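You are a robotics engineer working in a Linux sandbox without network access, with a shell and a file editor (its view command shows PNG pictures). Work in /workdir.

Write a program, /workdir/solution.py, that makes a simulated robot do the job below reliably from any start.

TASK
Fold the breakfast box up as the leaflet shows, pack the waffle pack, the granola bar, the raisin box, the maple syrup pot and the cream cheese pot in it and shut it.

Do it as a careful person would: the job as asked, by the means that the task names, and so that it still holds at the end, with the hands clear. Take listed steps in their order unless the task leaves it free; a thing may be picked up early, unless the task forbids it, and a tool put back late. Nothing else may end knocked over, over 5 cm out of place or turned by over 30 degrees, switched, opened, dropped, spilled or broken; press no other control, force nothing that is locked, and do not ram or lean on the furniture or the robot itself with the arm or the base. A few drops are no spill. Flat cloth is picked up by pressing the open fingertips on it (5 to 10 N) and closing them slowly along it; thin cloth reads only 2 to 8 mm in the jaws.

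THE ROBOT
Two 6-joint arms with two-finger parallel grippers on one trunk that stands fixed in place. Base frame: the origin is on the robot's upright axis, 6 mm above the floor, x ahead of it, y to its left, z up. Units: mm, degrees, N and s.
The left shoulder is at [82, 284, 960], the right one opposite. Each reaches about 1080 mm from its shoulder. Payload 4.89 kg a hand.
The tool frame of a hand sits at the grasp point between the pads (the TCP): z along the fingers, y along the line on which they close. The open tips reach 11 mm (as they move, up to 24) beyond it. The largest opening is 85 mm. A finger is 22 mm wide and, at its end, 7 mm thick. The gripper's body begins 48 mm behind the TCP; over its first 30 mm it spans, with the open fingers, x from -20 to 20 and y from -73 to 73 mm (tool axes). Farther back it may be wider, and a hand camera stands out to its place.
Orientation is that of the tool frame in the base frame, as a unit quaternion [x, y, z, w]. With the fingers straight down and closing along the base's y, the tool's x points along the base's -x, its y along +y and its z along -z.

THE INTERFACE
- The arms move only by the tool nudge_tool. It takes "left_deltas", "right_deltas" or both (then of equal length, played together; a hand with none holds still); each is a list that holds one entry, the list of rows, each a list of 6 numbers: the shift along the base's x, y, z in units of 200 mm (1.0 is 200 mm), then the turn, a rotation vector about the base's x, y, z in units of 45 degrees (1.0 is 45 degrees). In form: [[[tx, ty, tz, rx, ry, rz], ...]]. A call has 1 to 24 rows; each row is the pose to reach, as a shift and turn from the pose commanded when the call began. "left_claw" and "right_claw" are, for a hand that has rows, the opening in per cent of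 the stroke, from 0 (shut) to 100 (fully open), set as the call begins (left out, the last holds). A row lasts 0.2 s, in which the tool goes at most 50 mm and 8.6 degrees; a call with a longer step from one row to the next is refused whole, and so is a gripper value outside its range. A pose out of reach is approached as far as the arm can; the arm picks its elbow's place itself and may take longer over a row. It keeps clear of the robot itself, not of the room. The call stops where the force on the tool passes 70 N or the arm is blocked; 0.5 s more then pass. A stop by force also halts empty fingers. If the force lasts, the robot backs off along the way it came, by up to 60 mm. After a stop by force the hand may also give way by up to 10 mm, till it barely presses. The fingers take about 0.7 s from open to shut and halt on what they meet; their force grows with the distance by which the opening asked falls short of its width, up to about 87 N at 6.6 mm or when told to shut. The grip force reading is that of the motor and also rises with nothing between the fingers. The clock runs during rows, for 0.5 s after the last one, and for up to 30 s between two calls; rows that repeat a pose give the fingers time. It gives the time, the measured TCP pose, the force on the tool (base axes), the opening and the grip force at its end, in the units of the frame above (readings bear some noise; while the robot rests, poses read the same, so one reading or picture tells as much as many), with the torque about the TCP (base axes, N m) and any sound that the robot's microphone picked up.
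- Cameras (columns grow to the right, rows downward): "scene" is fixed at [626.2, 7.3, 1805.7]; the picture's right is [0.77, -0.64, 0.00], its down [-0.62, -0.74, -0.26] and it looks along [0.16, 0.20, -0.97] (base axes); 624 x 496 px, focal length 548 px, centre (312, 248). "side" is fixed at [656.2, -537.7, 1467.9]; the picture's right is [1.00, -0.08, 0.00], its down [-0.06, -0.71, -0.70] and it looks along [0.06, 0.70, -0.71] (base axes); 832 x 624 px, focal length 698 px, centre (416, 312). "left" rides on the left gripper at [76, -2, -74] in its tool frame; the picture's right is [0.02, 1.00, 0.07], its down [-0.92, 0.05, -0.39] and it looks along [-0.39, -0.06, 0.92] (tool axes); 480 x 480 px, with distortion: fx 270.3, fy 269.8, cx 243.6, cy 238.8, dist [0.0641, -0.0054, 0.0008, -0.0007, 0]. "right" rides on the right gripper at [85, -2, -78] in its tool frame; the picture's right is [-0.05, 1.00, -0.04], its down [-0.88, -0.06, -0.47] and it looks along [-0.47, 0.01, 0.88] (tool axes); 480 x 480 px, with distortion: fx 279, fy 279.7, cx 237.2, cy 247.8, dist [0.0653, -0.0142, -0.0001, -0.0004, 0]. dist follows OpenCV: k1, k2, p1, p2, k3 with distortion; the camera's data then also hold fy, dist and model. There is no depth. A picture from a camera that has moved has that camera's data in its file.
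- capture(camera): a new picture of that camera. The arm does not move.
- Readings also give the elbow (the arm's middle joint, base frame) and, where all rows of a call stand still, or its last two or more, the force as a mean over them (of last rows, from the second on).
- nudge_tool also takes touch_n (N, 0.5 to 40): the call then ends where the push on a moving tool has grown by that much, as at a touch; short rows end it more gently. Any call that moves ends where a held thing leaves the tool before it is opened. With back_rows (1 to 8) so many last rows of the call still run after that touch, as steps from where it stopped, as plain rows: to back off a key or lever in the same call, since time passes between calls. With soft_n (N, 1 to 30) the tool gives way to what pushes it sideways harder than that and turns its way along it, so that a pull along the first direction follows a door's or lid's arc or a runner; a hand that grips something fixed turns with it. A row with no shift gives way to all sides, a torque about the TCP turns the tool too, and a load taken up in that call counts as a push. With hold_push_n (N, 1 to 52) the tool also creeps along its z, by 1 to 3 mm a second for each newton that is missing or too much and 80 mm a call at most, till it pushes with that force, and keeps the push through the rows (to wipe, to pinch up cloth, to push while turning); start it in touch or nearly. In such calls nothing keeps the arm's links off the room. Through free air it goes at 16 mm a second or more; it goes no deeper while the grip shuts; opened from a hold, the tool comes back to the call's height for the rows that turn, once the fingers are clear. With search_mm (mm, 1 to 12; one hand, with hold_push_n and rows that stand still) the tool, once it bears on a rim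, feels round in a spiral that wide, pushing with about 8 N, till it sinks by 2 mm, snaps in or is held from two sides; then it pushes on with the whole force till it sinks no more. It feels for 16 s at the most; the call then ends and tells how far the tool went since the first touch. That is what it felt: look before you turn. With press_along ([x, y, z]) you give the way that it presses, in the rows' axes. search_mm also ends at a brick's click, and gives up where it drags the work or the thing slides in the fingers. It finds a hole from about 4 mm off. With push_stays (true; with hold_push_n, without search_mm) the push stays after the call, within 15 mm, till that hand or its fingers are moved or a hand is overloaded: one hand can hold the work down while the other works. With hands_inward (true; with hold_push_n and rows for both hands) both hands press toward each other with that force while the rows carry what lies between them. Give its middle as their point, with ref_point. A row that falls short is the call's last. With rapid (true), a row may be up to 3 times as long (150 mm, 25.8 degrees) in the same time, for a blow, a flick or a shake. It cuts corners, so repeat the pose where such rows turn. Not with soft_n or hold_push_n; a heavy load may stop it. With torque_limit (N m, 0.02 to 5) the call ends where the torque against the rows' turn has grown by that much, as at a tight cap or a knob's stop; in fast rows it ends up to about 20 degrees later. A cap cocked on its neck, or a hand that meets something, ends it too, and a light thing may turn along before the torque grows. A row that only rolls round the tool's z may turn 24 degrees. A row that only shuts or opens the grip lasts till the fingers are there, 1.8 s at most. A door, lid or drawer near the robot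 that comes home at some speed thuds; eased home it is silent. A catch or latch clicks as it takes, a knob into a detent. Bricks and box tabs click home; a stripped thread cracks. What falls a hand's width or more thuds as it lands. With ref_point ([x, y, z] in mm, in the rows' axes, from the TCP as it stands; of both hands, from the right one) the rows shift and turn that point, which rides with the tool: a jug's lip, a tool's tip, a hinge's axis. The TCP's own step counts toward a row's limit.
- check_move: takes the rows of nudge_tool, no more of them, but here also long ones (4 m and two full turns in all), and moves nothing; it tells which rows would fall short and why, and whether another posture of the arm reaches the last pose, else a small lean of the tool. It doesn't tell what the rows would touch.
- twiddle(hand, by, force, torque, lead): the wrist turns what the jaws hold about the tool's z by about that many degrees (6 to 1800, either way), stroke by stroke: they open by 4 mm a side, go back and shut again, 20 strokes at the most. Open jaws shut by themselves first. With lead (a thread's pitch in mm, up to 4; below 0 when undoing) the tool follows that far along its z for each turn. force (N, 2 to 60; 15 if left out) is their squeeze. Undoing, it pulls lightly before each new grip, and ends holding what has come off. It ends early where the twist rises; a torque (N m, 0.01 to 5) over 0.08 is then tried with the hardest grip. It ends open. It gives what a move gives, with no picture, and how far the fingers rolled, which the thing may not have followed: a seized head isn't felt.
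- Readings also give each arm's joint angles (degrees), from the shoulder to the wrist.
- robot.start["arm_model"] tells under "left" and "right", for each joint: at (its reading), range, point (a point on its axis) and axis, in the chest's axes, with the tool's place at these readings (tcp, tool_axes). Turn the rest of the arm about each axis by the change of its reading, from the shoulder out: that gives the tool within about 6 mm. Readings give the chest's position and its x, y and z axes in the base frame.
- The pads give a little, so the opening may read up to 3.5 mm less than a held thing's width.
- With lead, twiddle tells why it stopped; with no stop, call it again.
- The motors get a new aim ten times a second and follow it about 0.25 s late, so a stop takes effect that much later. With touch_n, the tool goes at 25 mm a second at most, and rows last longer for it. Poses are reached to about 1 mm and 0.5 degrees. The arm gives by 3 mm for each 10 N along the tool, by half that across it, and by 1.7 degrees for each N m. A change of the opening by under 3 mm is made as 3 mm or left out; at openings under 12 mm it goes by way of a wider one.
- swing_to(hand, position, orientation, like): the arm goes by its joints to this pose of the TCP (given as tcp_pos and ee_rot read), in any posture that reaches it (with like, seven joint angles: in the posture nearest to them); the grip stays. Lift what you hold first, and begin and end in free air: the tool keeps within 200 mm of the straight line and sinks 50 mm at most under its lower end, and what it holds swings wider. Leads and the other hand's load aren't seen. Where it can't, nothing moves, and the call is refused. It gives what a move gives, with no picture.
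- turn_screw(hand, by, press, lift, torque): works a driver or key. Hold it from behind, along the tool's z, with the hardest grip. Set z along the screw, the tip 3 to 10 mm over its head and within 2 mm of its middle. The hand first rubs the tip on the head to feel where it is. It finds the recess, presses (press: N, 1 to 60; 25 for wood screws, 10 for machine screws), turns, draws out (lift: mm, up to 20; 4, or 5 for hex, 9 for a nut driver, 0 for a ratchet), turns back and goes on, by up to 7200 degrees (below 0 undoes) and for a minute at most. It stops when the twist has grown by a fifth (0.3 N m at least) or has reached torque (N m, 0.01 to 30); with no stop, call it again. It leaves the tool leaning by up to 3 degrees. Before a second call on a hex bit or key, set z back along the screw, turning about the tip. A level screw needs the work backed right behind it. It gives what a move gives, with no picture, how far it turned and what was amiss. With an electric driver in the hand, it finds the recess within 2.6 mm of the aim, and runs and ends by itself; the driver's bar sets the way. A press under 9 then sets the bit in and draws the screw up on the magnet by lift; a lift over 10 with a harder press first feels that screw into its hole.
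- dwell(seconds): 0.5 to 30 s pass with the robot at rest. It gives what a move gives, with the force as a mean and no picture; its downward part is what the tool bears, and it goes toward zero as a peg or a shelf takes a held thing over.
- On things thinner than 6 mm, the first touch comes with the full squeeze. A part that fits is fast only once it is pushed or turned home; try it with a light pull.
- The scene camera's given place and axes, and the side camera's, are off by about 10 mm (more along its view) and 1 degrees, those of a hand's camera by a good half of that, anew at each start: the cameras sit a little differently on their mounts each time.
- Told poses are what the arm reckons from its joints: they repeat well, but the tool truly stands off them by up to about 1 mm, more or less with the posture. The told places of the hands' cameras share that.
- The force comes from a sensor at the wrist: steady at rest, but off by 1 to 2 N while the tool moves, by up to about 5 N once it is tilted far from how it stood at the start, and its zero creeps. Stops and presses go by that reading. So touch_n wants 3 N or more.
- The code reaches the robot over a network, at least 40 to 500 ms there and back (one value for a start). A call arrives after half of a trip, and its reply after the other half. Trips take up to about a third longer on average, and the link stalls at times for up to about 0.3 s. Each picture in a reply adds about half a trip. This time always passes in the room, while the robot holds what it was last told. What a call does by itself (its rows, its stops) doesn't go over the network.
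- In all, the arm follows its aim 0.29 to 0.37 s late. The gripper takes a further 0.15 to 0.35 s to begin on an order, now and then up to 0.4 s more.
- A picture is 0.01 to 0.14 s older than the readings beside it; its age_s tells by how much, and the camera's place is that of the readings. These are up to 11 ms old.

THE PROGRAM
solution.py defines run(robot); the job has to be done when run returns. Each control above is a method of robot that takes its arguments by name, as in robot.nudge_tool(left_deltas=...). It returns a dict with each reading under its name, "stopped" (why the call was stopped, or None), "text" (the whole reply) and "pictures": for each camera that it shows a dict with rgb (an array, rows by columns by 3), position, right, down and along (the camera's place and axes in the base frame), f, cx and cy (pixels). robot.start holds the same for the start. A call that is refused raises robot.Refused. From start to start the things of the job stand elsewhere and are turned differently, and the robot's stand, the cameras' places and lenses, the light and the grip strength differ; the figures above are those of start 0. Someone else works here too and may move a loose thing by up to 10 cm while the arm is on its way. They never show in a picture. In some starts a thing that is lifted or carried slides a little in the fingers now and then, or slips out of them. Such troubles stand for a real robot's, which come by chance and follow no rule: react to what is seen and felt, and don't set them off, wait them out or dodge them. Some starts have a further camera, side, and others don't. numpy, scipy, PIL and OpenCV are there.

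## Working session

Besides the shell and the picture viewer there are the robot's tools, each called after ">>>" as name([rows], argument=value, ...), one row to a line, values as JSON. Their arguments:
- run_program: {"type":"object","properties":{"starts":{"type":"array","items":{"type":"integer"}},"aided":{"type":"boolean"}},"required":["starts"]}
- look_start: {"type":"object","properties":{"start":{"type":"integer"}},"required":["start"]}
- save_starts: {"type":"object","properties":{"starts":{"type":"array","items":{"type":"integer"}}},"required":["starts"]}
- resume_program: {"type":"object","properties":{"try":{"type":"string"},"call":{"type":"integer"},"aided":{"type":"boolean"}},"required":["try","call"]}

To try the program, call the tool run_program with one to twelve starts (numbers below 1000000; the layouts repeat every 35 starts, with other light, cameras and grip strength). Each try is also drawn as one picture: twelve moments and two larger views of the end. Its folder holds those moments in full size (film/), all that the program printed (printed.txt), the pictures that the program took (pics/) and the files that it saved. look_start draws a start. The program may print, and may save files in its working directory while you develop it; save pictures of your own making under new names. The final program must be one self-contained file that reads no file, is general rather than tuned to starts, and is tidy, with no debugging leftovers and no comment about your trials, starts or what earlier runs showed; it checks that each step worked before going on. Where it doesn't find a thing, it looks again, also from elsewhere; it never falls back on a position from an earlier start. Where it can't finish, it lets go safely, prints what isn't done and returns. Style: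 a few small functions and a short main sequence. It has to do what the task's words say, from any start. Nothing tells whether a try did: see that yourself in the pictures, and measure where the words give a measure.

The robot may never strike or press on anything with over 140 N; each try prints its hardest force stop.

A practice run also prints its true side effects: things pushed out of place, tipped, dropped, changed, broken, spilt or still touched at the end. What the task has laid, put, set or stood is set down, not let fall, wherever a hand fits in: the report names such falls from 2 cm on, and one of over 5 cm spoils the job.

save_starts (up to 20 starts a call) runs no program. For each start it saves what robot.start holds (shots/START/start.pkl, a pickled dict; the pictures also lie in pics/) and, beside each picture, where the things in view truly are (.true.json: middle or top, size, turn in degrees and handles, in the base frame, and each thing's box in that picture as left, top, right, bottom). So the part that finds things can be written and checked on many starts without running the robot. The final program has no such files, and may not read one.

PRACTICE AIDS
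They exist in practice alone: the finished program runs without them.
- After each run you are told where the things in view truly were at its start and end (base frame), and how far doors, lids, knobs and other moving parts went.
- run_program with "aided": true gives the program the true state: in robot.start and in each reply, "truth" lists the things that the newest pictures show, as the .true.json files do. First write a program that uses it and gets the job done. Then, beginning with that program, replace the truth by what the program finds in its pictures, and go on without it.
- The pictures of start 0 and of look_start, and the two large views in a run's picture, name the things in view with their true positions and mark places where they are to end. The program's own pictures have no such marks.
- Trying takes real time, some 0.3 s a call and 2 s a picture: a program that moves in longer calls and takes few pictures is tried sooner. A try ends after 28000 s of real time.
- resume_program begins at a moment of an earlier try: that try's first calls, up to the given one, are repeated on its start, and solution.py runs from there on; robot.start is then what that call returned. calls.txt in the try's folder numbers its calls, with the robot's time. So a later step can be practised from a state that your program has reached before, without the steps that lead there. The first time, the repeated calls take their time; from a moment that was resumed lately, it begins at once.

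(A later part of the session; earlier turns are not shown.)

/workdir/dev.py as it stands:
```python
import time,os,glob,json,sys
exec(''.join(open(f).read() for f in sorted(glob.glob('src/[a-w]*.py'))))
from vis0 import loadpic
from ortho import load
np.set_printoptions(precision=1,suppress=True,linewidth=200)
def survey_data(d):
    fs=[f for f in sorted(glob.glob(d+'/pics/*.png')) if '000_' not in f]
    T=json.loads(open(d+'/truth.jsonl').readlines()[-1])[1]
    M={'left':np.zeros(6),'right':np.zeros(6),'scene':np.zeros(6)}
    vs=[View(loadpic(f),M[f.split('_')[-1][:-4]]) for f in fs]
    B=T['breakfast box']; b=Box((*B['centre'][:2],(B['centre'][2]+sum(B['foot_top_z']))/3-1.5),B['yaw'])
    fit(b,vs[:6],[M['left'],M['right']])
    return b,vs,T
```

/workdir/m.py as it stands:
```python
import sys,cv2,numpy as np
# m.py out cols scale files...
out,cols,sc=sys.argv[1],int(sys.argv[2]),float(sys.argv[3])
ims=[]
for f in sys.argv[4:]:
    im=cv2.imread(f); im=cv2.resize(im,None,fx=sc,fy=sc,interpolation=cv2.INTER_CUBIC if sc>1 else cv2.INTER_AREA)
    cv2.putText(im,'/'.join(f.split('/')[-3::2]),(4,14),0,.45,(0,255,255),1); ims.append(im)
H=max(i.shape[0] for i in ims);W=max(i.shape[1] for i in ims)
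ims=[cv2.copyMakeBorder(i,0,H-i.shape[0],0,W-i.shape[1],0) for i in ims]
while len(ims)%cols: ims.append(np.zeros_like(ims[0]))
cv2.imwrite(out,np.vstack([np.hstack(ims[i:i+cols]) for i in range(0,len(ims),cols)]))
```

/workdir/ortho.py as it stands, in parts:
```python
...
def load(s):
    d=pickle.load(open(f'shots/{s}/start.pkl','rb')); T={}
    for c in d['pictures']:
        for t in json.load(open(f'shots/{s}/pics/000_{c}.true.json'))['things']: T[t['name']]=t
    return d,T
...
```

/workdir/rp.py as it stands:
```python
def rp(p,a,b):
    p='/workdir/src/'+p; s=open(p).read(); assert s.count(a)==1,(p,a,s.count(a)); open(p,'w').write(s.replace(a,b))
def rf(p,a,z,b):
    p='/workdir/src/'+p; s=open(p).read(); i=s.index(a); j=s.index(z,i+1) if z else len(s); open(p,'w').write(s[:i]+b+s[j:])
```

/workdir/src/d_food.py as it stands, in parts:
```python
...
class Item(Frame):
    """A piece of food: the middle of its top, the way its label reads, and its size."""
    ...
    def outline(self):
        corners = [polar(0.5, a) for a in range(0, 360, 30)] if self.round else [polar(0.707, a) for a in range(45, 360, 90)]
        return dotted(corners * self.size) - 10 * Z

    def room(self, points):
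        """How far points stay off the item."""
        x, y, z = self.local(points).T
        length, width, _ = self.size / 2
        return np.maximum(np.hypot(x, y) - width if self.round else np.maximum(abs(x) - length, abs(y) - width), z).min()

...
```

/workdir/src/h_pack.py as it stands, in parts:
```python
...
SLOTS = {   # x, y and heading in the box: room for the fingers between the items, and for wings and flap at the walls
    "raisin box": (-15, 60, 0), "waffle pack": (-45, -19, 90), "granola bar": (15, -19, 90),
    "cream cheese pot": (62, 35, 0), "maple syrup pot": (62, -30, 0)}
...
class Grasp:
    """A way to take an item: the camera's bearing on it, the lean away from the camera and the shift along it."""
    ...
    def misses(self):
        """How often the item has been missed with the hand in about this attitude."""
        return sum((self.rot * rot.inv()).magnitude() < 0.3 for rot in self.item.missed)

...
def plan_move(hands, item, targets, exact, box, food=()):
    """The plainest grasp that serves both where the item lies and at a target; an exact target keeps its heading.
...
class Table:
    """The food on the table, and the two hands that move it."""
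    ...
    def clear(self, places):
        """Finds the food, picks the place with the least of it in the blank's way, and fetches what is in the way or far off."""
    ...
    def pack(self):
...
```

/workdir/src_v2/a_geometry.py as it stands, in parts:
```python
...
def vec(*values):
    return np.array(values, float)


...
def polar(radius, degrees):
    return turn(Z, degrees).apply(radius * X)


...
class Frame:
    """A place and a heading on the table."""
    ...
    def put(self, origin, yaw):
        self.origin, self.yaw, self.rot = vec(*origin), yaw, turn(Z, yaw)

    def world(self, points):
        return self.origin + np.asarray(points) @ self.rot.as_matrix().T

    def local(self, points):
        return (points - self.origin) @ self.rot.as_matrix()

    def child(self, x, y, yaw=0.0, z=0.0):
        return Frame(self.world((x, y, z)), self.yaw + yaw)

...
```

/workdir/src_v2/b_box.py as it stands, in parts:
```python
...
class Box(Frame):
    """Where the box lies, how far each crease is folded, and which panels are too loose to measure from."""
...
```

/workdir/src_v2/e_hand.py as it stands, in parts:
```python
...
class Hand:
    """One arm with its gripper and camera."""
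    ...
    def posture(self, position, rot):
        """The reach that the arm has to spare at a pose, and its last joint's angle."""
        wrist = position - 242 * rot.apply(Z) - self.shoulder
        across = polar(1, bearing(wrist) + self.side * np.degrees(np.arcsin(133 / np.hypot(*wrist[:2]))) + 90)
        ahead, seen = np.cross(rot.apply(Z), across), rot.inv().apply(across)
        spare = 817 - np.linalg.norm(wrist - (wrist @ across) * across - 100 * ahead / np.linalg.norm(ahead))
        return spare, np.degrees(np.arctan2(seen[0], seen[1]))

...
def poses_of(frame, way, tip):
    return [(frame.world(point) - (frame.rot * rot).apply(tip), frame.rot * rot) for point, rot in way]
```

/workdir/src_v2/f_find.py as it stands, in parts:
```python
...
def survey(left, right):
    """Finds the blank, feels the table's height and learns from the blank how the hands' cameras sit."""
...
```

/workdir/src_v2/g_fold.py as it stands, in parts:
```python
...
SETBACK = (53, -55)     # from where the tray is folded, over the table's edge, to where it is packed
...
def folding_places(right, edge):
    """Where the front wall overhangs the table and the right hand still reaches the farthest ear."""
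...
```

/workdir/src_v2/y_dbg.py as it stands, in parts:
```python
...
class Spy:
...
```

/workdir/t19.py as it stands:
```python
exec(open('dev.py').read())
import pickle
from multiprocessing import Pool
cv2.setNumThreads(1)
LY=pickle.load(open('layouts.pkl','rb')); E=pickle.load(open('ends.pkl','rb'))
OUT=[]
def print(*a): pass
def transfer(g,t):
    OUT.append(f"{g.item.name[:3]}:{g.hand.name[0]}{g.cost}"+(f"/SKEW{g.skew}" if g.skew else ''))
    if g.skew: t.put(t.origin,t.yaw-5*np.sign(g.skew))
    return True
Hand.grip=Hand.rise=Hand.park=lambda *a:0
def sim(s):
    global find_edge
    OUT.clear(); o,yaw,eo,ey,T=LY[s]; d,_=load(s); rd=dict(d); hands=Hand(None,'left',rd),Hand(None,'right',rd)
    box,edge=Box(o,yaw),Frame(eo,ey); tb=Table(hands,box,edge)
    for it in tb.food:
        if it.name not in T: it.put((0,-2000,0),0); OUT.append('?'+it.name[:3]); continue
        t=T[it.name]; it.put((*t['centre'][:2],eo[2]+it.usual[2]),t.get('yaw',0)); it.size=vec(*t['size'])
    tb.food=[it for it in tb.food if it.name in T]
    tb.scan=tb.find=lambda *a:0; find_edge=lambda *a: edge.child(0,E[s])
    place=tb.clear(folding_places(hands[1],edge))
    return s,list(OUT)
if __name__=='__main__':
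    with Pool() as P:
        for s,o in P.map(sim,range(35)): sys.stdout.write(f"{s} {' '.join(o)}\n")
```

```bash
cd /workdir && sed -i 's/^def print(\*a): pass/def print(*a):\n    if a[0]=="plan" and a[3] is None: OUT.append(a[1][:3]+":NONE"+str(a[2]))/; s/P.map(sim,range(35))/P.map(sim,list(map(int,sys.argv[1:])) or range(35))/' t19.py && python3 t19.py | grep -E 'NONE|SKEW'; cat > /tmp/q.py <<'E'
exec(open('t19.py').read().split("if __name__")[0]); del print
s=15; o,yaw,eo,ey,T=LY[s]; d,_=load(s); hands=Hand(None,'left',d),Hand(None,'right',d)
food=[Item(n) for n in SLOTS]
for it in food: t=T[it.name]; it.put((*t['centre'][:2],eo[2]+it.usual[2]),t.get('yaw',0)); it.size=vec(*t['size'])
it=food[1]
for h in hands:
  for c in range(0,360,10):
    for lean in (40,50):
      for al in (0,-25,25):
        g=Grasp(h,it,c,lean,al)
        if g.fits and g.room(it,food,12)>0: print(h.name,c,lean,al,g.skew,g.room(it,food,12),[round(h.posture(*poses_of(it.child(0,0,np.sign(g.skew)*a),[(g.point,g.rot)],g.tip)[0])[0]) for a in (0,15,30)],[round(g.room(it.child(0,0,np.sign(g.skew)*a),food,6)) for a in (10,20,30)])
E
python3 /tmp/q.py
```

```text
4 rai:r-4 gra:r161/SKEW-10 gra:r46
15 waf:NONE20 waf:NONE20 waf:NONE20 waf:NONE20 waf:NONE20
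16 waf:r126/SKEW10
18 rai:r126/SKEW10 cre:r-4 rai:r26
31 waf:r216/SKEW-20
left 190 50 25 10 8 [11, 22, 20] [8, -1, -1]
left 200 50 25 20 8 [16, 20, 10] [-1, -1, 8]
```

```bash
cd /workdir && python3 -c "
from ortho import load
d,_=load(0)
for k in ('left','right'):
    m=d['arm_model'][k]; print(k,[(j['at'],j['range']) for j in (m['joints'] if 'joints' in m else m)])"
```

```text
  File "<string>", line 5, in <module>
    m=d['arm_model'][k]; print(k,[(j['at'],j['range']) for j in (m['joints'] if 'joints' in m else m)])
                                   ~^^^^^^
TypeError: string indices must be integers, not 'str'
```

```bash
cd /workdir && python3 -c "
from ortho import load
d,_=load(0)
for k in ('left','right'):
    m=d['arm_model'][k]; print(k,m['at'],m['range'])"
```

```text
left [-9.26, 16.67, 0.0, 88.77, 105.43, 89.99, -9.3] [[-170.0, 170.0], [-95.0, 112.0], [0.0, 0.0], [2.0, 164.0], [-66.0, 273.0], [-170.0, 170.0], [-175.0, 175.0]]
right [16.17, 8.07, 0.0, 95.2, 103.31, 89.98, 16.15] [[-170.0, 170.0], [-95.0, 112.0], [0.0, 0.0], [2.0, 164.0], [-66.0, 273.0], [-170.0, 170.0], [-175.0, 175.0]]
```

```bash
cd /workdir && python3 - <<'E'
from rp import *
rf('h_pack.py','def plan_move','def lift_off','''def plan_move(hands, item, targets, exact, box, food=()):
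    """The plainest grasp that serves both where the item lies and at a target; an exact target keeps its heading."""
    things, leans = [box, *food], range(-20, 51, 10)
    grasps = [Grasp(hand, item, camera, lean, along) for hand in hands for camera in range(0, 360, 10)
              for lean in (leans[1:4] if hand.side > 0 and box.angles["front wall"] else leans)     # the arm crosses the box
              for along in ((0, -25, 25) if item.size[0] > 60 else (0,))]
    rooms = {grasp: grasp.room(item, things, 12) for grasp in grasps if (grasp.cost < 30 if exact else grasp.fits)}
    for grasp in sorted((g for g in rooms if rooms[g] > 0), key=lambda g: g.cost - 3 * rooms[g] + 30 * g.misses()):
        goal = grasp.turn_goal(things) if grasp.skew else grasp.carry_goal(things, targets, exact)
        if goal:
            return grasp, goal
    return None


''')
rp('h_pack.py','''if thing is not self.item))

''','''if thing is not self.item))

    def carry_goal(self, things, targets, exact):
        """The first target at which the hand has room, turned so that it has the most."""
        for target in targets:
            turned = [target.child(0, 0, yaw) for yaw in range(0, 360, 180 if exact and not self.item.round else 10)]
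            best = max(turned, key=lambda frame: self.room(frame, things, 6))
            if self.room(best, things, 6) > 0:
                return best
        return None

    def turn_goal(self, things):
        """Fingers that stand askew would lose the item; they only turn it on the table, so that it can be taken squarely."""
        turned = [self.item.child(0, 0, np.sign(self.skew) * yaw) for yaw in range(10, abs(self.skew) + 21, 5)]
        return [None, *takewhile(lambda frame: self.room(frame, things, 6) > 0, turned)][-1]

''')
rp('a_geometry.py','import cv2\n','from itertools import takewhile\n\nimport cv2\n')
E
python3 t19.py 4 15 16 18 31 12; python3 t16.py 043 044 048 054 055 | grep -v '\[\]'
```

```text
4 rai:r-4 gra:r161/SKEW-10 gra:r46
15 waf:l169/SKEW10 waf:l79
16 waf:r126/SKEW10
18 rai:r116/SKEW10 cre:r-4 rai:r26
31 waf:r216/SKEW-20
12 
043_start15 [('granol', 635, 638, [0.0, -89.0, 0.0])]
044_start144 [('raisin', 63, 66, [20.0, -7.0, 0.0])]
044_start162 [('waffle', 64, 68, [-77.0, -39.0, 0.0])]
048_start180 [('breakf', 706, 736, [-1.0, -6.0, 0.0]), ('maple ', 706, 736, [-1.0, -6.0, 0.0])]
054_start187 [('breakf', 293, 321, [1.0, 14.0, 48.0]), ('breakf', 408, 441, [-1.0, -14.0, -48.0]), ('raisin', 447, 450, [44.0, 42.0, 0.0])]
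054_start188 [('breakf', 290, 318, [1.0, 14.0, 48.0]), ('breakf', 410, 443, [-2.0, -14.0, -48.0]), ('raisin', 449, 453, [27.0, -64.0, 0.0])]
054_start191 [('breakf', 449, 477, [0.0, 14.0, 48.0]), ('breakf', 565, 598, [-1.0, -14.0, -48.0]), ('cream ', 815, 818, [-54.0, -28.0, 0.0])]
054_start193 [('breakf', 393, 421, [-1.0, 14.0, 47.0]), ('breakf', 512, 545, [1.0, -14.0, -47.0])]
054_start194 [('breakf', 292, 320, [0.0, 14.0, 47.0]), ('breakf', 408, 441, [0.0, -14.0, -47.0])]
054_start195 [('breakf', 399, 427, [-1.0, 14.0, 48.0]), ('breakf', 516, 549, [1.0, -14.0, -48.0]), ('waffle', 555, 558, [-23.0, -88.0, 0.0])]
054_start196 [('breakf', 314, 342, [-1.0, 14.0, 47.0]), ('breakf', 429, 462, [0.0, -17.0, -47.0])]
054_start198 [('breakf', 293, 321, [0.0, 15.0, 47.0]), ('breakf', 409, 442, [-1.0, -15.0, -47.0])]
055_start177 [('breakf', 292, 320, [-1.0, 14.0, 47.0]), ('breakf', 408, 441, [1.0, -14.0, -47.0])]
055_start189 [('cream ', 114, 118, [-28.0, -85.0, 0.0]), ('breakf', 358, 386, [0.0, 14.0, 47.0]), ('breakf', 475, 508, [0.0, -14.0, -47.0])]
055_start199 [('breakf', 293, 321, [0.0, 14.0, 48.0]), ('breakf', 441, 474, [-1.0, -14.0, -48.0])]
055_start200 [('breakf', 290, 318, [-2.0, 14.0, 48.0]), ('breakf', 406, 439, [2.0, -14.0, -48.0]), ('granol', 544, 547, [-94.0, -11.0, 0.0])]
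055_start201 [('breakf', 337, 365, [2.0, 14.0, 48.0]), ('breakf', 455, 488, [-2.0, -14.0, -48.0])]
055_start202 [('breakf', 351, 379, [0.0, 14.0, 48.0]), ('breakf', 468, 501, [0.0, -14.0, -48.0])]
055_start204 [('breakf', 342, 370, [-1.0, 14.0, 47.0]), ('breakf', 458, 491, [1.0, -13.0, -47.0])]
055_start205 [('breakf', 351, 379, [1.0, 14.0, 48.0]), ('breakf', 468, 501, [-1.0, -14.0, -48.0])]
055_start206 [('breakf', 529, 557, [1.0, 14.0, 47.0]), ('breakf', 645, 678, [-1.0, -15.0, -47.0])]
055_start207 [('breakf', 293, 321, [2.0, 14.0, 47.0]), ('breakf', 410, 443, [-2.0, -14.0, -47.0])]
055_start208 [('breakf', 336, 364, [0.0, 14.0, 48.0]), ('breakf', 451, 484, [0.0, -14.0, -48.0])]
055_start209 [('breakf', 292, 320, [-1.0, 14.0, 47.0]), ('breakf', 408, 441, [1.0, -14.0, -47.0]), ('granol', 552, 556, [14.0, -90.0, 0.0])]
```

```bash
cd /workdir && cat > t20.py <<'E'
exec(open('t19.py').read().split("def sim")[0])
tr0=transfer; locate=lambda *a:0
def sim(job):
    global find_edge,transfer
    s,seed=job; rng=np.random.default_rng(seed*35+s)
    OUT.clear(); o,yaw,eo,ey,T=LY[s]; d,_=load(s); rd=dict(d); hands=Hand(None,'left',rd),Hand(None,'right',rd)
    box,edge=Box(o,yaw),Frame(eo,ey); tb=Table(hands,box,edge)
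    for it in tb.food:
        t=T[it.name]; it.put((*t['centre'][:2]+rng.normal(0,1,2),eo[2]+it.usual[2]),t.get('yaw',0)+rng.normal()); it.size=vec(*t['size'])*rng.normal(1,.015)
    victim=[tb.food[seed%5]]
    def transfer(g,t):
        it=g.item
        if it in victim:
            victim.clear(); p0=it.origin
            for _ in range(200):
                it.put(p0+polar(rng.uniform(50,100),rng.uniform(0,360)),it.yaw); pts=it.world(it.outline()); e=edge.local(pts); b=box.local(pts)
                flat=not box.angles['front wall']
                offbox=np.maximum(abs(b[:,0])-(155 if flat else 103),np.maximum(-b[:,1]-(204 if flat else 93),b[:,1]-360)).min()
                if e[:,0].min()>15 and e[:,1].min()>E[s]+15 and offbox>10 and min(x.room(pts) for x in tb.food if x is not it)>10 and min(np.hypot(*(it.origin-h.shoulder)[:2]) for h in hands)<1050: break
            else: it.put(p0,it.yaw)
            OUT.append(f'MOVED {it.name[:3]} {it.origin[:2].round()} yaw{it.yaw:.0f} offbox{offbox:.0f} nb{min(x.room(pts) for x in tb.food if x is not it):.0f}'); return False
        return tr0(g,t)
    tb.scan=tb.find=lambda *a:0; find_edge=lambda *a: edge.child(0,E[s])
    place=tb.clear(folding_places(hands[1],edge)); OUT.append('|')
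    box.put(place.child(*SETBACK).origin+vec(*rng.normal(0,2,2),0),place.yaw); box.angles.update({"front wall": 90, "back wall": 33})
    try: tb.pack(); ok=True
    except Failed: ok=False
    return s,ok,list(OUT)
if __name__=='__main__':
    with Pool() as P: R=P.map(sim,[(s,k) for s in range(35) for k in range(int(sys.argv[1]))],1)
    sys.stdout.write(f"{sum(r[1] for r in R)}/{len(R)}\n")
    for s,ok,o in R:
        if not ok: sys.stdout.write(f"{s} {' '.join(dict.fromkeys(o))}\n")
E
time python3 t20.py 5
```

```text
174/175
6 | rai:r-1 waf:r-4 gra:r-4 MOVED cre [1031.   78.] yaw172 offbox210 nb91 cre:NONE1 cre:NONE20 map:r9
real	5m24.905s
user	10m43.577s
sys	0m0.428s
```

```bash
cd /workdir; cat > k5.py <<'E'
def run(robot):
    robot = Spy(robot)
    readings = dict(robot.start)
    left, right = hands = Hand(robot, "left", readings), Hand(robot, "right", readings)
    box, edge = survey(left, right)
    print(edge.origin, edge.yaw, box.origin, left.mount, right.mount)
    table = Table(hands, box, edge)
    place = table.clear(folding_places(right, edge))
    print('done')
E
./bd k5.py
```

```text
(no output)
```

>>> run_program(starts=[330,315,191,193,206,319], aided=true)

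```text
start 330: the program ran to its end; ended at 266 s after 140 calls; force stops 0; side effects: none; picture: runs/060_start330/film.png
truly, at the start (base frame, mm): breakfast box middle [812.0, 216.0, 737.0], turned -7.0 degrees; waffle pack middle [1039.0, -36.0, 746.0], turned 124.0 degrees; breakfast box inside top [812.0, 217.0, 739.0], turned -7.0 degrees; granola bar middle [751.0, -229.0, 745.0], turned 175.0 degrees; raisin box middle [973.0, -228.0, 745.0], turned -57.0 degrees; maple syrup pot middle [917.0, -109.0, 745.0], turned 52.0 degrees; cream cheese pot middle [773.0, -102.0, 745.0], turned 105.0 degrees; breakfast box left side middle [685.0, 231.0, 737.0], turned to 0.0 degrees (shut 90.0, open 0.0); breakfast box left front ear middle [671.0, 114.0, 737.0], turned to -0.0 degrees (shut 90.0, open 0.0); breakfast box left back ear middle [699.0, 347.0, 737.0], turned to 0.0 degrees (shut 90.0, open 0.0); breakfast box front wall middle [798.0, 98.0, 737.0], turned to -0.0 degrees (shut 90.0, open 0.0); breakfast box wall top middle [795.0, 68.0, 737.0], turned to -0.0 degrees (shut 90.0, open 0.0); breakfast box back wall middle [826.0, 333.0, 737.0], turned to -0.0 degrees (shut 90.0, open 0.0); breakfast box left lid wing middle [722.0, 462.0, 737.0], turned to 0.0 degrees (shut 90.0, open 0.0); breakfast box inner wall middle [791.0, 39.0, 737.0], turned to -0.0 degrees (shut 90.0, open 0.0); breakfast box lid middle [839.0, 445.0, 737.0], turned to 0.0 degrees (shut 90.0, open 0.0)
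truly, at the end (base frame, mm): breakfast box middle [812.0, 216.0, 737.0], turned -7.0 degrees; waffle pack middle [871.0, -191.0, 746.0], turned 121.0 degrees; breakfast box inside top [812.0, 217.0, 739.0], turned -7.0 degrees; granola bar middle [751.0, -229.0, 745.0], turned 175.0 degrees; raisin box middle [973.0, -228.0, 745.0], turned -57.0 degrees; maple syrup pot middle [917.0, -109.0, 745.0], turned 52.0 degrees; cream cheese pot middle [773.0, -102.0, 745.0], turned 105.0 degrees; breakfast box inner wall middle [791.0, 39.0, 737.0], turned to -0.0 degrees (shut 90.0, open 0.0); breakfast box wall top middle [795.0, 68.0, 737.0], turned to -0.0 degrees (shut 90.0, open 0.0); breakfast box right front ear middle [925.0, 84.0, 737.0], turned to -0.0 degrees (shut 90.0, open 0.0); breakfast box front wall middle [798.0, 98.0, 737.0], turned to -0.0 degrees (shut 90.0, open 0.0); breakfast box left lid wing middle [723.0, 462.0, 737.0], turned to 0.0 degrees (shut 90.0, open 0.0); breakfast box left back ear middle [699.0, 347.0, 737.0], turned to 0.0 degrees (shut 90.0, open 0.0); breakfast box left front ear middle [671.0, 114.0, 737.0], turned to -0.0 degrees (shut 90.0, open 0.0); breakfast box left side middle [685.0, 231.0, 737.0], turned to 0.0 degrees (shut 90.0, open 0.0); breakfast box right side middle [939.0, 201.0, 737.0], turned to 0.0 degrees (shut 90.0, open 0.0)
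truly, parts that move: breakfast box left side turns from 90 (shut) to 0 (open) degrees: 0 at the start, 0 to 0 on the way, 0 at the end; breakfast box left front ear turns from 90 (shut) to 0 (open) degrees: -0 at the start, -0 to -0 on the way, -0 at the end; breakfast box left back ear turns from 90 (shut) to 0 (open) degrees: 0 at the start, 0 to 0 on the way, 0 at the end; breakfast box front wall turns from 90 (shut) to 0 (open) degrees: -0 at the start, -0 to -0 on the way, -0 at the end; breakfast box wall top turns from 90 (shut) to 0 (open) degrees: -0 at the start, -0 to -0 on the way, -0 at the end; breakfast box back wall turns from 90 (shut) to 0 (open) degrees: -0 at the start, -0 to -0 on the way, 0 at the end; breakfast box left lid wing turns from 90 (shut) to 0 (open) degrees: 0 at the start, 0 to 0 on the way, 0 at the end; breakfast box inner wall turns from 90 (shut) to 0 (open) degrees: -0 at the start, -0 to -0 on the way, -0 at the end

start 315: the program ran to its end; ended at 293 s after 148 calls; force stops 0; side effects: none; picture: runs/060_start315/film.png
truly, at the start (base frame, mm): breakfast box middle [710.0, 246.0, 736.0], turned 6.0 degrees; waffle pack middle [809.0, -193.0, 744.0], turned 14.0 degrees; breakfast box inside top [709.0, 248.0, 737.0], turned 6.0 degrees; granola bar middle [861.0, -39.0, 743.0], turned 70.0 degrees; raisin box middle [667.0, -111.0, 744.0], turned 52.0 degrees; maple syrup pot middle [768.0, -60.0, 743.0], turned -18.0 degrees; cream cheese pot middle [1035.0, 48.0, 743.0], turned -37.0 degrees; breakfast box left side middle [582.0, 234.0, 736.0], turned to 0.0 degrees (shut 90.0, open 0.0); breakfast box left back ear middle [571.0, 351.0, 736.0], turned to 0.0 degrees (shut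 90.0, open 0.0); breakfast box back wall middle [698.0, 364.0, 736.0], turned to -0.0 degrees (shut 90.0, open 0.0); breakfast box left front ear middle [593.0, 117.0, 736.0], turned to -0.0 degrees (shut 90.0, open 0.0); breakfast box front wall middle [721.0, 129.0, 736.0], turned to -0.0 degrees (shut 90.0, open 0.0); breakfast box wall top middle [724.0, 99.0, 736.0], turned to -0.0 degrees (shut 90.0, open 0.0); breakfast box left lid wing middle [570.0, 469.0, 736.0], turned to 0.0 degrees (shut 90.0, open 0.0); breakfast box inner wall middle [727.0, 70.0, 736.0], turned to -0.0 degrees (shut 90.0, open 0.0); breakfast box right side middle [837.0, 259.0, 736.0], turned to 0.0 degrees (shut 90.0, open 0.0)
truly, at the end (base frame, mm): breakfast box middle [710.0, 246.0, 736.0], turned 6.0 degrees; waffle pack middle [809.0, -193.0, 744.0], turned 14.0 degrees; breakfast box inside top [709.0, 248.0, 737.0], turned 6.0 degrees; granola bar middle [861.0, -39.0, 743.0], turned 70.0 degrees; raisin box middle [667.0, -111.0, 744.0], turned 52.0 degrees; maple syrup pot middle [768.0, -60.0, 743.0], turned -18.0 degrees; cream cheese pot middle [905.0, -102.0, 743.0], turned 4.0 degrees; breakfast box inner wall middle [727.0, 70.0, 736.0], turned to -0.0 degrees (shut 90.0, open 0.0); breakfast box right front ear middle [848.0, 142.0, 736.0], turned to 0.0 degrees (shut 90.0, open 0.0); breakfast box left lid wing middle [570.0, 469.0, 736.0], turned to 0.0 degrees (shut 90.0, open 0.0); breakfast box wall top middle [724.0, 99.0, 736.0], turned to -0.0 degrees (shut 90.0, open 0.0); breakfast box left back ear middle [571.0, 351.0, 736.0], turned to 0.0 degrees (shut 90.0, open 0.0); breakfast box front wall middle [721.0, 129.0, 736.0], turned to 0.0 degrees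 (shut 90.0, open 0.0); breakfast box lid middle [687.0, 477.0, 736.0], turned to -0.0 degrees (shut 90.0, open 0.0); breakfast box back wall middle [698.0, 364.0, 736.0], turned to 0.0 degrees (shut 90.0, open 0.0); breakfast box lid flap middle [677.0, 585.0, 736.0], turned to -0.0 degrees (shut 90.0, open 0.0)
truly, parts that move: breakfast box left side turns from 90 (shut) to 0 (open) degrees: 0 at the start, 0 to 0 on the way, 0 at the end; breakfast box left back ear turns from 90 (shut) to 0 (open) degrees: 0 at the start, 0 to 0 on the way, 0 at the end; breakfast box back wall turns from 90 (shut) to 0 (open) degrees: -0 at the start, -0 to -0 on the way, 0 at the end; breakfast box left front ear turns from 90 (shut) to 0 (open) degrees: -0 at the start, -0 to -0 on the way, 0 at the end; breakfast box front wall turns from 90 (shut) to 0 (open) degrees: -0 at the start, -0 to -0 on the way, 0 at the end; breakfast box wall top turns from 90 (shut) to 0 (open) degrees: -0 at the start, -0 to -0 on the way, -0 at the end; breakfast box left lid wing turns from 90 (shut) to 0 (open) degrees: 0 at the start, 0 to 0 on the way, 0 at the end; breakfast box inner wall turns from 90 (shut) to 0 (open) degrees: -0 at the start, -0 to -0 on the way, -0 at the end

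start 191: the program ran to its end; ended at 146 s after 74 calls; force stops 0; side effects: none; picture: runs/060_start191/film.png
truly, at the start (base frame, mm): breakfast box middle [823.0, 205.0, 739.0], turned -15.0 degrees; waffle pack middle [1006.0, -248.0, 748.0], turned -68.0 degrees; breakfast box inside top [824.0, 206.0, 741.0], turned -15.0 degrees; granola bar middle [904.0, -85.0, 748.0], turned -23.0 degrees; raisin box middle [671.0, -199.0, 747.0], turned -70.0 degrees; maple syrup pot middle [705.0, -55.0, 747.0], turned 70.0 degrees; cream cheese pot middle [802.0, -170.0, 747.0], turned 104.0 degrees; breakfast box left side middle [699.0, 237.0, 739.0], turned to 0.0 degrees (shut 90.0, open 0.0); breakfast box left front ear middle [670.0, 124.0, 739.0], turned to -0.0 degrees (shut 90.0, open 0.0); breakfast box front wall middle [793.0, 90.0, 739.0], turned to -0.0 degrees (shut 90.0, open 0.0); breakfast box left back ear middle [729.0, 351.0, 739.0], turned to 0.0 degrees (shut 90.0, open 0.0); breakfast box wall top middle [786.0, 61.0, 739.0], turned to -0.0 degrees (shut 90.0, open 0.0); breakfast box inner wall middle [778.0, 33.0, 739.0], turned to -0.0 degrees (shut 90.0, open 0.0); breakfast box back wall middle [853.0, 319.0, 739.0], turned to -0.0 degrees (shut 90.0, open 0.0); breakfast box right side middle [947.0, 172.0, 739.0], turned to 0.0 degrees (shut 90.0, open 0.0); breakfast box right front ear middle [917.0, 58.0, 739.0], turned to -0.0 degrees (shut 90.0, open 0.0)
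truly, at the end (base frame, mm): breakfast box middle [824.0, 205.0, 739.0], turned -15.0 degrees; waffle pack middle [1004.0, -249.0, 748.0], turned -44.0 degrees; breakfast box inside top [824.0, 207.0, 741.0], turned -15.0 degrees; granola bar middle [904.0, -85.0, 748.0], turned -23.0 degrees; raisin box middle [671.0, -199.0, 747.0], turned -70.0 degrees; maple syrup pot middle [705.0, -55.0, 747.0], turned 70.0 degrees; cream cheese pot middle [802.0, -170.0, 747.0], turned 104.0 degrees; breakfast box right front ear middle [917.0, 59.0, 739.0], turned to 0.0 degrees (shut 90.0, open 0.0); breakfast box left back ear middle [730.0, 351.0, 739.0], turned to 0.0 degrees (shut 90.0, open 0.0); breakfast box inner wall middle [778.0, 33.0, 739.0], turned to -0.0 degrees (shut 90.0, open 0.0); breakfast box left lid wing middle [769.0, 462.0, 739.0], turned to 0.0 degrees (shut 90.0, open 0.0); breakfast box wall top middle [786.0, 62.0, 739.0], turned to -0.0 degrees (shut 90.0, open 0.0); breakfast box left side middle [700.0, 238.0, 739.0], turned to 0.0 degrees (shut 90.0, open 0.0); breakfast box front wall middle [793.0, 91.0, 739.0], turned to 0.0 degrees (shut 90.0, open 0.0)
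truly, parts that move: breakfast box left side turns from 90 (shut) to 0 (open) degrees: 0 at the start, 0 to 0 on the way, 0 at the end; breakfast box left front ear turns from 90 (shut) to 0 (open) degrees: -0 at the start, -0 to -0 on the way, 0 at the end; breakfast box front wall turns from 90 (shut) to 0 (open) degrees: -0 at the start, -0 to -0 on the way, 0 at the end; breakfast box left back ear turns from 90 (shut) to 0 (open) degrees: 0 at the start, 0 to 0 on the way, 0 at the end; breakfast box wall top turns from 90 (shut) to 0 (open) degrees: -0 at the start, -0 to -0 on the way, -0 at the end; breakfast box inner wall turns from 90 (shut) to 0 (open) degrees: -0 at the start, -0 to -0 on the way, -0 at the end; breakfast box back wall turns from 90 (shut) to 0 (open) degrees: -0 at the start, -0 to -0 on the way, -0 at the end; breakfast box right side turns from 90 (shut) to 0 (open) degrees: 0 at the start, 0 to 0 on the way, 0 at the end

start 193: the program ran to its end; ended at 371 s after 205 calls; force stops 0; side effects: none; picture: runs/060_start193/film.png
truly, at the start (base frame, mm): breakfast box middle [801.0, 209.0, 749.0], turned 37.0 degrees; waffle pack middle [841.0, -119.0, 757.0], turned -70.0 degrees; breakfast box inside top [800.0, 210.0, 751.0], turned 37.0 degrees; granola bar middle [698.0, -180.0, 756.0], turned -7.0 degrees; raisin box middle [1019.0, -79.0, 757.0], turned 15.0 degrees; maple syrup pot middle [875.0, -238.0, 757.0], turned 73.0 degrees; cream cheese pot middle [650.0, 1.0, 757.0], turned 85.0 degrees; breakfast box left back ear middle [628.0, 227.0, 749.0], turned to 0.0 degrees (shut 90.0, open 0.0); breakfast box left lid wing middle [567.0, 327.0, 749.0], turned to 0.0 degrees (shut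 90.0, open 0.0); breakfast box back wall middle [731.0, 304.0, 749.0], turned to -0.0 degrees (shut 90.0, open 0.0); breakfast box lid middle [663.0, 394.0, 749.0], turned to -0.0 degrees (shut 90.0, open 0.0); breakfast box left side middle [698.0, 132.0, 749.0], turned to 0.0 degrees (shut 90.0, open 0.0); breakfast box lid flap middle [599.0, 482.0, 749.0], turned to 0.0 degrees (shut 90.0, open 0.0); breakfast box right back ear middle [834.0, 379.0, 749.0], turned to 0.0 degrees (shut 90.0, open 0.0); breakfast box right lid wing middle [756.0, 467.0, 749.0], turned to 0.0 degrees (shut 90.0, open 0.0); breakfast box left front ear middle [768.0, 38.0, 749.0], turned to -0.0 degrees (shut 90.0, open 0.0)
truly, at the end (base frame, mm): breakfast box middle [801.0, 209.0, 749.0], turned 37.0 degrees; waffle pack middle [841.0, -119.0, 757.0], turned -70.0 degrees; breakfast box inside top [800.0, 210.0, 751.0], turned 37.0 degrees; granola bar middle [698.0, -180.0, 756.0], turned -7.0 degrees; raisin box middle [912.0, -105.0, 757.0], turned 3.0 degrees; maple syrup pot middle [875.0, -238.0, 757.0], turned 73.0 degrees; cream cheese pot middle [679.0, -96.0, 757.0], turned 2.0 degrees; breakfast box inner wall middle [907.0, 66.0, 749.0], turned to -0.0 degrees (shut 90.0, open 0.0); breakfast box left front ear middle [768.0, 38.0, 749.0], turned to 0.0 degrees (shut 90.0, open 0.0); breakfast box wall top middle [889.0, 89.0, 749.0], turned to -0.0 degrees (shut 90.0, open 0.0); breakfast box front wall middle [872.0, 113.0, 749.0], turned to 0.0 degrees (shut 90.0, open 0.0); breakfast box lid flap middle [599.0, 482.0, 749.0], turned to -0.0 degrees (shut 90.0, open 0.0); breakfast box left lid wing middle [567.0, 327.0, 749.0], turned to 0.0 degrees (shut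 90.0, open 0.0); breakfast box lid middle [664.0, 394.0, 749.0], turned to -0.0 degrees (shut 90.0, open 0.0); breakfast box right front ear middle [974.0, 190.0, 749.0], turned to 0.0 degrees (shut 90.0, open 0.0); breakfast box left side middle [698.0, 132.0, 749.0], turned to 0.0 degrees (shut 90.0, open 0.0)
truly, parts that move: breakfast box left back ear turns from 90 (shut) to 0 (open) degrees: 0 at the start, 0 to 0 on the way, 0 at the end; breakfast box left lid wing turns from 90 (shut) to 0 (open) degrees: 0 at the start, 0 to 0 on the way, 0 at the end; breakfast box back wall turns from 90 (shut) to 0 (open) degrees: -0 at the start, -0 to -0 on the way, 0 at the end; breakfast box lid turns from 90 (shut) to 0 (open) degrees: -0 at the start, -0 to -0 on the way, -0 at the end; breakfast box left side turns from 90 (shut) to 0 (open) degrees: 0 at the start, 0 to 0 on the way, 0 at the end; breakfast box lid flap turns from 90 (shut) to 0 (open) degrees: 0 at the start, 0 to 0 on the way, -0 at the end; breakfast box right back ear turns from 90 (shut) to 0 (open) degrees: 0 at the start, 0 to 0 on the way, 0 at the end; breakfast box right lid wing turns from 90 (shut) to 0 (open) degrees: 0 at the start, 0 to 0 on the way, 0 at the end

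start 206: the program ran to its end; ended at 163 s after 76 calls; force stops 0; side effects: none; picture: runs/060_start206/film.png
truly, at the start (base frame, mm): breakfast box middle [771.0, 91.0, 733.0], turned 21.0 degrees; waffle pack middle [981.0, -98.0, 742.0], turned 101.0 degrees; breakfast box inside top [771.0, 93.0, 734.0], turned 21.0 degrees; granola bar middle [891.0, -287.0, 741.0], turned -86.0 degrees; raisin box middle [640.0, -269.0, 741.0], turned 91.0 degrees; maple syrup pot middle [695.0, -167.0, 742.0], turned -141.0 degrees; cream cheese pot middle [780.0, -250.0, 742.0], turned -97.0 degrees; breakfast box left back ear middle [610.0, 155.0, 733.0], turned to 0.0 degrees (shut 90.0, open 0.0); breakfast box left lid wing middle [577.0, 268.0, 733.0], turned to 0.0 degrees (shut 90.0, open 0.0); breakfast box left side middle [652.0, 45.0, 733.0], turned to 0.0 degrees (shut 90.0, open 0.0); breakfast box back wall middle [729.0, 201.0, 733.0], turned to -0.0 degrees (shut 90.0, open 0.0); breakfast box lid middle [688.0, 307.0, 733.0], turned to -0.0 degrees (shut 90.0, open 0.0); breakfast box lid flap middle [649.0, 408.0, 733.0], turned to 0.0 degrees (shut 90.0, open 0.0); breakfast box left front ear middle [694.0, -65.0, 733.0], turned to -0.0 degrees (shut 90.0, open 0.0); breakfast box right lid wing middle [797.0, 353.0, 733.0], turned to 0.0 degrees (shut 90.0, open 0.0); breakfast box right back ear middle [849.0, 247.0, 733.0], turned to 0.0 degrees (shut 90.0, open 0.0)
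truly, at the end (base frame, mm): breakfast box middle [772.0, 91.0, 733.0], turned 21.0 degrees; waffle pack middle [979.0, -97.0, 742.0], turned 65.0 degrees; breakfast box inside top [771.0, 93.0, 735.0], turned 21.0 degrees; granola bar middle [891.0, -287.0, 741.0], turned -86.0 degrees; raisin box middle [640.0, -269.0, 741.0], turned 91.0 degrees; maple syrup pot middle [695.0, -167.0, 742.0], turned -141.0 degrees; cream cheese pot middle [780.0, -250.0, 742.0], turned -97.0 degrees; breakfast box inner wall middle [836.0, -74.0, 733.0], turned to -0.0 degrees (shut 90.0, open 0.0); breakfast box wall top middle [825.0, -47.0, 733.0], turned to -0.0 degrees (shut 90.0, open 0.0); breakfast box right front ear middle [933.0, 28.0, 733.0], turned to 0.0 degrees (shut 90.0, open 0.0); breakfast box front wall middle [814.0, -19.0, 733.0], turned to 0.0 degrees (shut 90.0, open 0.0); breakfast box right side middle [891.0, 138.0, 733.0], turned to 0.0 degrees (shut 90.0, open 0.0); breakfast box left front ear middle [694.0, -64.0, 733.0], turned to 0.0 degrees (shut 90.0, open 0.0); breakfast box lid flap middle [650.0, 409.0, 733.0], turned to 0.0 degrees (shut 90.0, open 0.0); breakfast box left lid wing middle [577.0, 268.0, 733.0], turned to 0.0 degrees (shut 90.0, open 0.0); breakfast box left side middle [652.0, 45.0, 733.0], turned to 0.0 degrees (shut 90.0, open 0.0)
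truly, parts that move: breakfast box left back ear turns from 90 (shut) to 0 (open) degrees: 0 at the start, 0 to 0 on the way, 0 at the end; breakfast box left lid wing turns from 90 (shut) to 0 (open) degrees: 0 at the start, 0 to 0 on the way, 0 at the end; breakfast box left side turns from 90 (shut) to 0 (open) degrees: 0 at the start, 0 to 0 on the way, 0 at the end; breakfast box back wall turns from 90 (shut) to 0 (open) degrees: -0 at the start, -0 to -0 on the way, -0 at the end; breakfast box lid turns from 90 (shut) to 0 (open) degrees: -0 at the start, -0 to -0 on the way, 0 at the end; breakfast box lid flap turns from 90 (shut) to 0 (open) degrees: 0 at the start, 0 to 0 on the way, 0 at the end; breakfast box left front ear turns from 90 (shut) to 0 (open) degrees: -0 at the start, -0 to -0 on the way, 0 at the end; breakfast box right lid wing turns from 90 (shut) to 0 (open) degrees: 0 at the start, 0 to 0 on the way, 0 at the end

start 319: the program ran to its end; ended at 724 s after 394 calls; force stops 0; side effects: none; picture: runs/060_start319/film.png
truly, at the start (base frame, mm): breakfast box middle [781.0, 296.0, 751.0], turned -11.0 degrees; waffle pack middle [752.0, -205.0, 759.0], turned 119.0 degrees; breakfast box inside top [782.0, 298.0, 752.0], turned -11.0 degrees; granola bar middle [1017.0, 18.0, 759.0], turned -105.0 degrees; raisin box middle [756.0, 27.0, 758.0], turned 147.0 degrees; maple syrup pot middle [917.0, 49.0, 759.0], turned -124.0 degrees; cream cheese pot middle [831.0, -79.0, 759.0], turned 177.0 degrees; breakfast box left side middle [656.0, 322.0, 751.0], turned to 0.0 degrees (shut 90.0, open 0.0); breakfast box left back ear middle [679.0, 437.0, 751.0], turned to 0.0 degrees (shut 90.0,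 open 0.0); breakfast box left front ear middle [633.0, 206.0, 751.0], turned to -0.0 degrees (shut 90.0, open 0.0); breakfast box left lid wing middle [712.0, 550.0, 751.0], turned to 0.0 degrees (shut 90.0, open 0.0); breakfast box back wall middle [805.0, 412.0, 751.0], turned to -0.0 degrees (shut 90.0, open 0.0); breakfast box front wall middle [758.0, 180.0, 751.0], turned to -0.0 degrees (shut 90.0, open 0.0); breakfast box wall top middle [752.0, 151.0, 751.0], turned to -0.0 degrees (shut 90.0, open 0.0); breakfast box inner wall middle [747.0, 122.0, 751.0], turned to -0.0 degrees (shut 90.0, open 0.0); breakfast box lid middle [827.0, 523.0, 751.0], turned to 0.0 degrees (shut 90.0, open 0.0)
truly, at the end (base frame, mm): breakfast box middle [782.0, 296.0, 751.0], turned -11.0 degrees; waffle pack middle [752.0, -205.0, 759.0], turned 119.0 degrees; breakfast box inside top [782.0, 298.0, 752.0], turned -11.0 degrees; granola bar middle [913.0, -126.0, 759.0], turned 100.0 degrees; raisin box middle [882.0, -37.0, 758.0], turned 0.0 degrees; maple syrup pot middle [822.0, -157.0, 759.0], turned -81.0 degrees; cream cheese pot middle [831.0, -79.0, 759.0], turned 177.0 degrees; breakfast box right front ear middle [884.0, 156.0, 751.0], turned to -0.0 degrees (shut 90.0, open 0.0); breakfast box left back ear middle [679.0, 437.0, 751.0], turned to 0.0 degrees (shut 90.0, open 0.0); breakfast box inner wall middle [747.0, 122.0, 751.0], turned to -0.0 degrees (shut 90.0, open 0.0); breakfast box left side middle [656.0, 322.0, 751.0], turned to 0.0 degrees (shut 90.0, open 0.0); breakfast box wall top middle [752.0, 151.0, 751.0], turned to -0.0 degrees (shut 90.0, open 0.0); breakfast box left lid wing middle [712.0, 550.0, 751.0], turned to 0.0 degrees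 (shut 90.0, open 0.0); breakfast box front wall middle [758.0, 180.0, 751.0], turned to -0.0 degrees (shut 90.0, open 0.0); breakfast box left front ear middle [633.0, 206.0, 751.0], turned to -0.0 degrees (shut 90.0, open 0.0); breakfast box back wall middle [805.0, 412.0, 751.0], turned to 0.0 degrees (shut 90.0, open 0.0)
truly, parts that move: breakfast box left side turns from 90 (shut) to 0 (open) degrees: 0 at the start, 0 to 0 on the way, 0 at the end; breakfast box left back ear turns from 90 (shut) to 0 (open) degrees: 0 at the start, 0 to 0 on the way, 0 at the end; breakfast box left front ear turns from 90 (shut) to 0 (open) degrees: -0 at the start, -0 to -0 on the way, -0 at the end; breakfast box left lid wing turns from 90 (shut) to 0 (open) degrees: 0 at the start, 0 to 0 on the way, 0 at the end; breakfast box back wall turns from 90 (shut) to 0 (open) degrees: -0 at the start, -0 to -0 on the way, 0 at the end; breakfast box front wall turns from 90 (shut) to 0 (open) degrees: -0 at the start, -0 to -0 on the way, -0 at the end; breakfast box wall top turns from 90 (shut) to 0 (open) degrees: -0 at the start, -0 to -0 on the way, -0 at the end; breakfast box inner wall turns from 90 (shut) to 0 (open) degrees: -0 at the start, -0 to -0 on the way, -0 at the end
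```

```bash
cd /workdir && for d in runs/060_*; do echo "== $d"; tail -n +3 $d/log.txt | cut -c1-75 | grep -vP '^5\d spot .* 0\.[789]'; done
```

```text
== runs/060_start191
57 spot waffl 0.66 err[-0.5 -1.2] 0 w-0.7 |
end -672.0000000000001
60 spot waffl 0.84 err[-1.1 -1.5] 0 w-0.4 |
plan waffle pack 20 ('right', 126, 10, array([1004.9, -249.5,  757. ]))
63 still 0.70 [0.7 0.7 0. ] -0.2 |
74 spot waffl 0.83 err[-0.8 -1.4] 1 w-0.6 |
done
== runs/060_start193
end -648.0
plan raisin box 20 ('right', 116, 10, array([1018.9,  -77.4,  765.6]))
61 still 0.86 [0.4 -3.6 0. ] 0.2 |
73 spot raisi 0.96 err[0.3 2.1] -1 w0.3 |
76 spot cream 0.92 err[-0.3 2.6] 0 w0.8 |
plan cream cheese pot 20 ('right', -4, 0, array([681.5, -96. , 766.6]))
79 still 0.74 [2.5 -2.5 0. ] -0.2 |
125 ask-1.5 gap44.0 gf2 |
133 down gap44.0 gf2 [-2.5 0.1 -9.6] yaw-1 tilt0 |
140 spot cream 0.91 err[0.5 1.5] 1 w0.5 |
143 spot raisi 0.96 err[-0.2 1.7] -1 w0.5 |
plan raisin box 20 ('right', 26, 0, array([ 912.2, -103.9,  765.6]))
147 still 0.86 [1.1 -3.2 0. ] 0.2 |
190 ask-0.8 gap33.2 gf3 |
198 down gap33.2 gf4 [-0.3 -1.1 -8.6] yaw0 tilt0 |
205 spot raisi 0.98 err[0.1 1.7] 0 w0.6 |
done
== runs/060_start206
end -607.9999999999998
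61 spot waffl 0.86 err[0.8 3.4] -0 w-0.1 |
plan waffle pack 20 ('right', 216, -20, array([981.8, -94.6, 752.4]))
64 still 0.76 [1.7 -3.3 0. ] 0.4 |
76 spot waffl 0.86 err[1.2 3.1] -1 w-0.2 |
done
== runs/060_start315
58 spot cream 0.59 err[-1.3 -0.4] 2 w1.3 |
61 spot cream 0.87 err[-2.4 -2.5] 2 w0.2 |
61 spot maple 0.87 err[0.3 -0.8] 1 w-1.4 |
end -626.0
64 spot cream 0.86 err[-2.3 -2.7] 1 w0.4 |
plan cream cheese pot 20 ('left', 44, 0, array([ 906. , -102.2,  752.8]))
70 still 0.76 [2.3 2.1 0. ] 0.0 |
129 ask-2.0 gap41.3 gf1 |
137 down gap41.3 gf1 [0.1 0.2 -9.8] yaw-0 tilt0 |
148 spot cream 0.93 err[-0.1 -1.7] 1 w-0.2 |
done
== runs/060_start319
57 spot maple 0.62 err[-175.4 -25.3] -88 w1.3 |
63 spot maple 0.69 err[-176.7 -25.7] -88 w1.4 |
66 spot maple 0.70 err[-175.5 -26.9] -88 w1.5 |
end -613.9999999999999
69 spot raisi 0.96 err[-2.6 1.2] 0 w0.3 |
plan raisin box 20 ('right', -1, 0, array([882.3, -36.1, 766.4]))
72 still 0.86 [3. 0.4 0. ] 0.1 |
103 ask-0.2 gap47.6 gf0 |
111 down gap47.6 gf1 [-0.3 -0.9 -8.4] yaw-0 tilt0 |
118 spot raisi 0.95 err[-1.4 0.7] -0 w0.1 |
121 spot grano 0.92 err[-0.8 0.6] -1 w0.4 |
plan granola bar 20 ('right', 161, -10, array([1016.2,   18.6,  766.4]))
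125 still 0.82 [1.7 0.5 0. ] 0.6 |
137 spot grano 0.82 err[-1.6 1.5] -1 w0.4 |
140 spot maple 0.49 err[-274.1 -80.1] 63 w-2.8 |
143 spot maple 0.52 err[-193.9 -138.7] -72 w2.2 |
146 spot maple 0.57 err[-46. -75.2] -53 w3.2 |
161 spot maple 0.63 err[-43.6 -73.5] -54 w6.1 |
167 spot maple 0.55 err[-45.4 -75.2] -59 w4.7 |
170 spot maple 0.66 err[-44.9 -76.2] -56 w4.2 |
173 spot maple 0.56 err[-45.4 -104.7] -60 w-1.7 |
206 spot maple 0.85 err[-2. 0.5] 1 w-1.5 |
212 spot maple 0.78 err[-2. 0.1] 1 w-1.6 |
plan maple syrup pot 20 ('left', 14, 0, array([ 823.4, -156.6,  767.4]))
218 still 0.86 [0.4 -0.9 0. ] 0.4 |
256 ask-0.5 gap41.6 gf2 |
263 down gap41.6 gf1 [0.2 -1.4 -8.4] yaw-2 tilt0 |
274 spot maple 0.92 err[-1.5 0.1] 0 w-1.4 |
277 spot grano 0.92 err[-1.7 1.4] -1 w0.4 |
plan granola bar 19 ('right', 36, 0, array([ 913.1, -125.8,  766.4]))
281 still 0.02 [-4.8 7.4 0. ] -1.8 |
289 spot grano 0.82 err[-0.1 1.4] -1 w0.5 |
295 spot grano 0.90 err[0.3 1.7] -1 w0.4 |
plan granola bar 19 ('left', 349, -30, array([1040.3,   95.7,  766.4]))
299 still 0.84 [1.8 -1.3 0. ] 0.5 |
311 spot grano 0.80 err[-0.5 2. ] -0 w0.4 |
314 spot grano 0.91 err[-0.3 1.8] -0 w0.4 |
plan granola bar 19 ('left', 259, -20, array([1039.7,  103.8,  766.4]))
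318 still 0.84 [1.9 -1. 0. ] 0.4 |
330 spot grano 0.80 err[0.3 1.5] 0 w0.5 |
333 spot grano 0.90 err[0.3 1.3] 0 w0.4 |
plan granola bar 19 ('left', 69, 0, array([ 913.1, -125.8,  766.4]))
337 still 0.84 [1.9 -1.2 0. ] 0.5 |
376 ask-0.8 gap33.2 gf2 |
384 down gap33.2 gf2 [-0.2 0.1 -7.4] yaw-0 tilt0 |
394 spot grano 0.93 err[-1.5 0.4] 0 w0.3 |
done
== runs/060_start330
end -655.9910138431443
61 spot waffl 0.86 err[-0.1 0.8] 0 w-0.1 |
plan waffle pack 20 ('left', 169, 10, array([1038.9,  -35.2,  755. ]))
67 still 0.74 [-1.5 -2. 0. ] 0.3 |
82 spot waffl 0.87 err[-0.1 1.1] -0 w-0.2 |
85 spot waffl 0.87 err[-0.2 1.1] -0 w-0.2 |
plan waffle pack 20 ('left', 79, 0, array([ 869.9, -189.8,  755. ]))
91 still 0.74 [-1.3 -1.8 0. ] 0.2 |
122 ask-0.2 gap52.0 gf3 |
129 down gap52.0 gf3 [-1.6 -0.4 -9. ] yaw0 tilt0 |
140 spot waffl 0.85 err[-0.9 0.5] -0 w-0.2 |
done
```

```bash
cd /workdir; python3 m.py /tmp/a.png 4 0.75 $(ls runs/060_start319/pics/*.png | sed -n '13,16p;29,32p')
```

```text
(no output)
```

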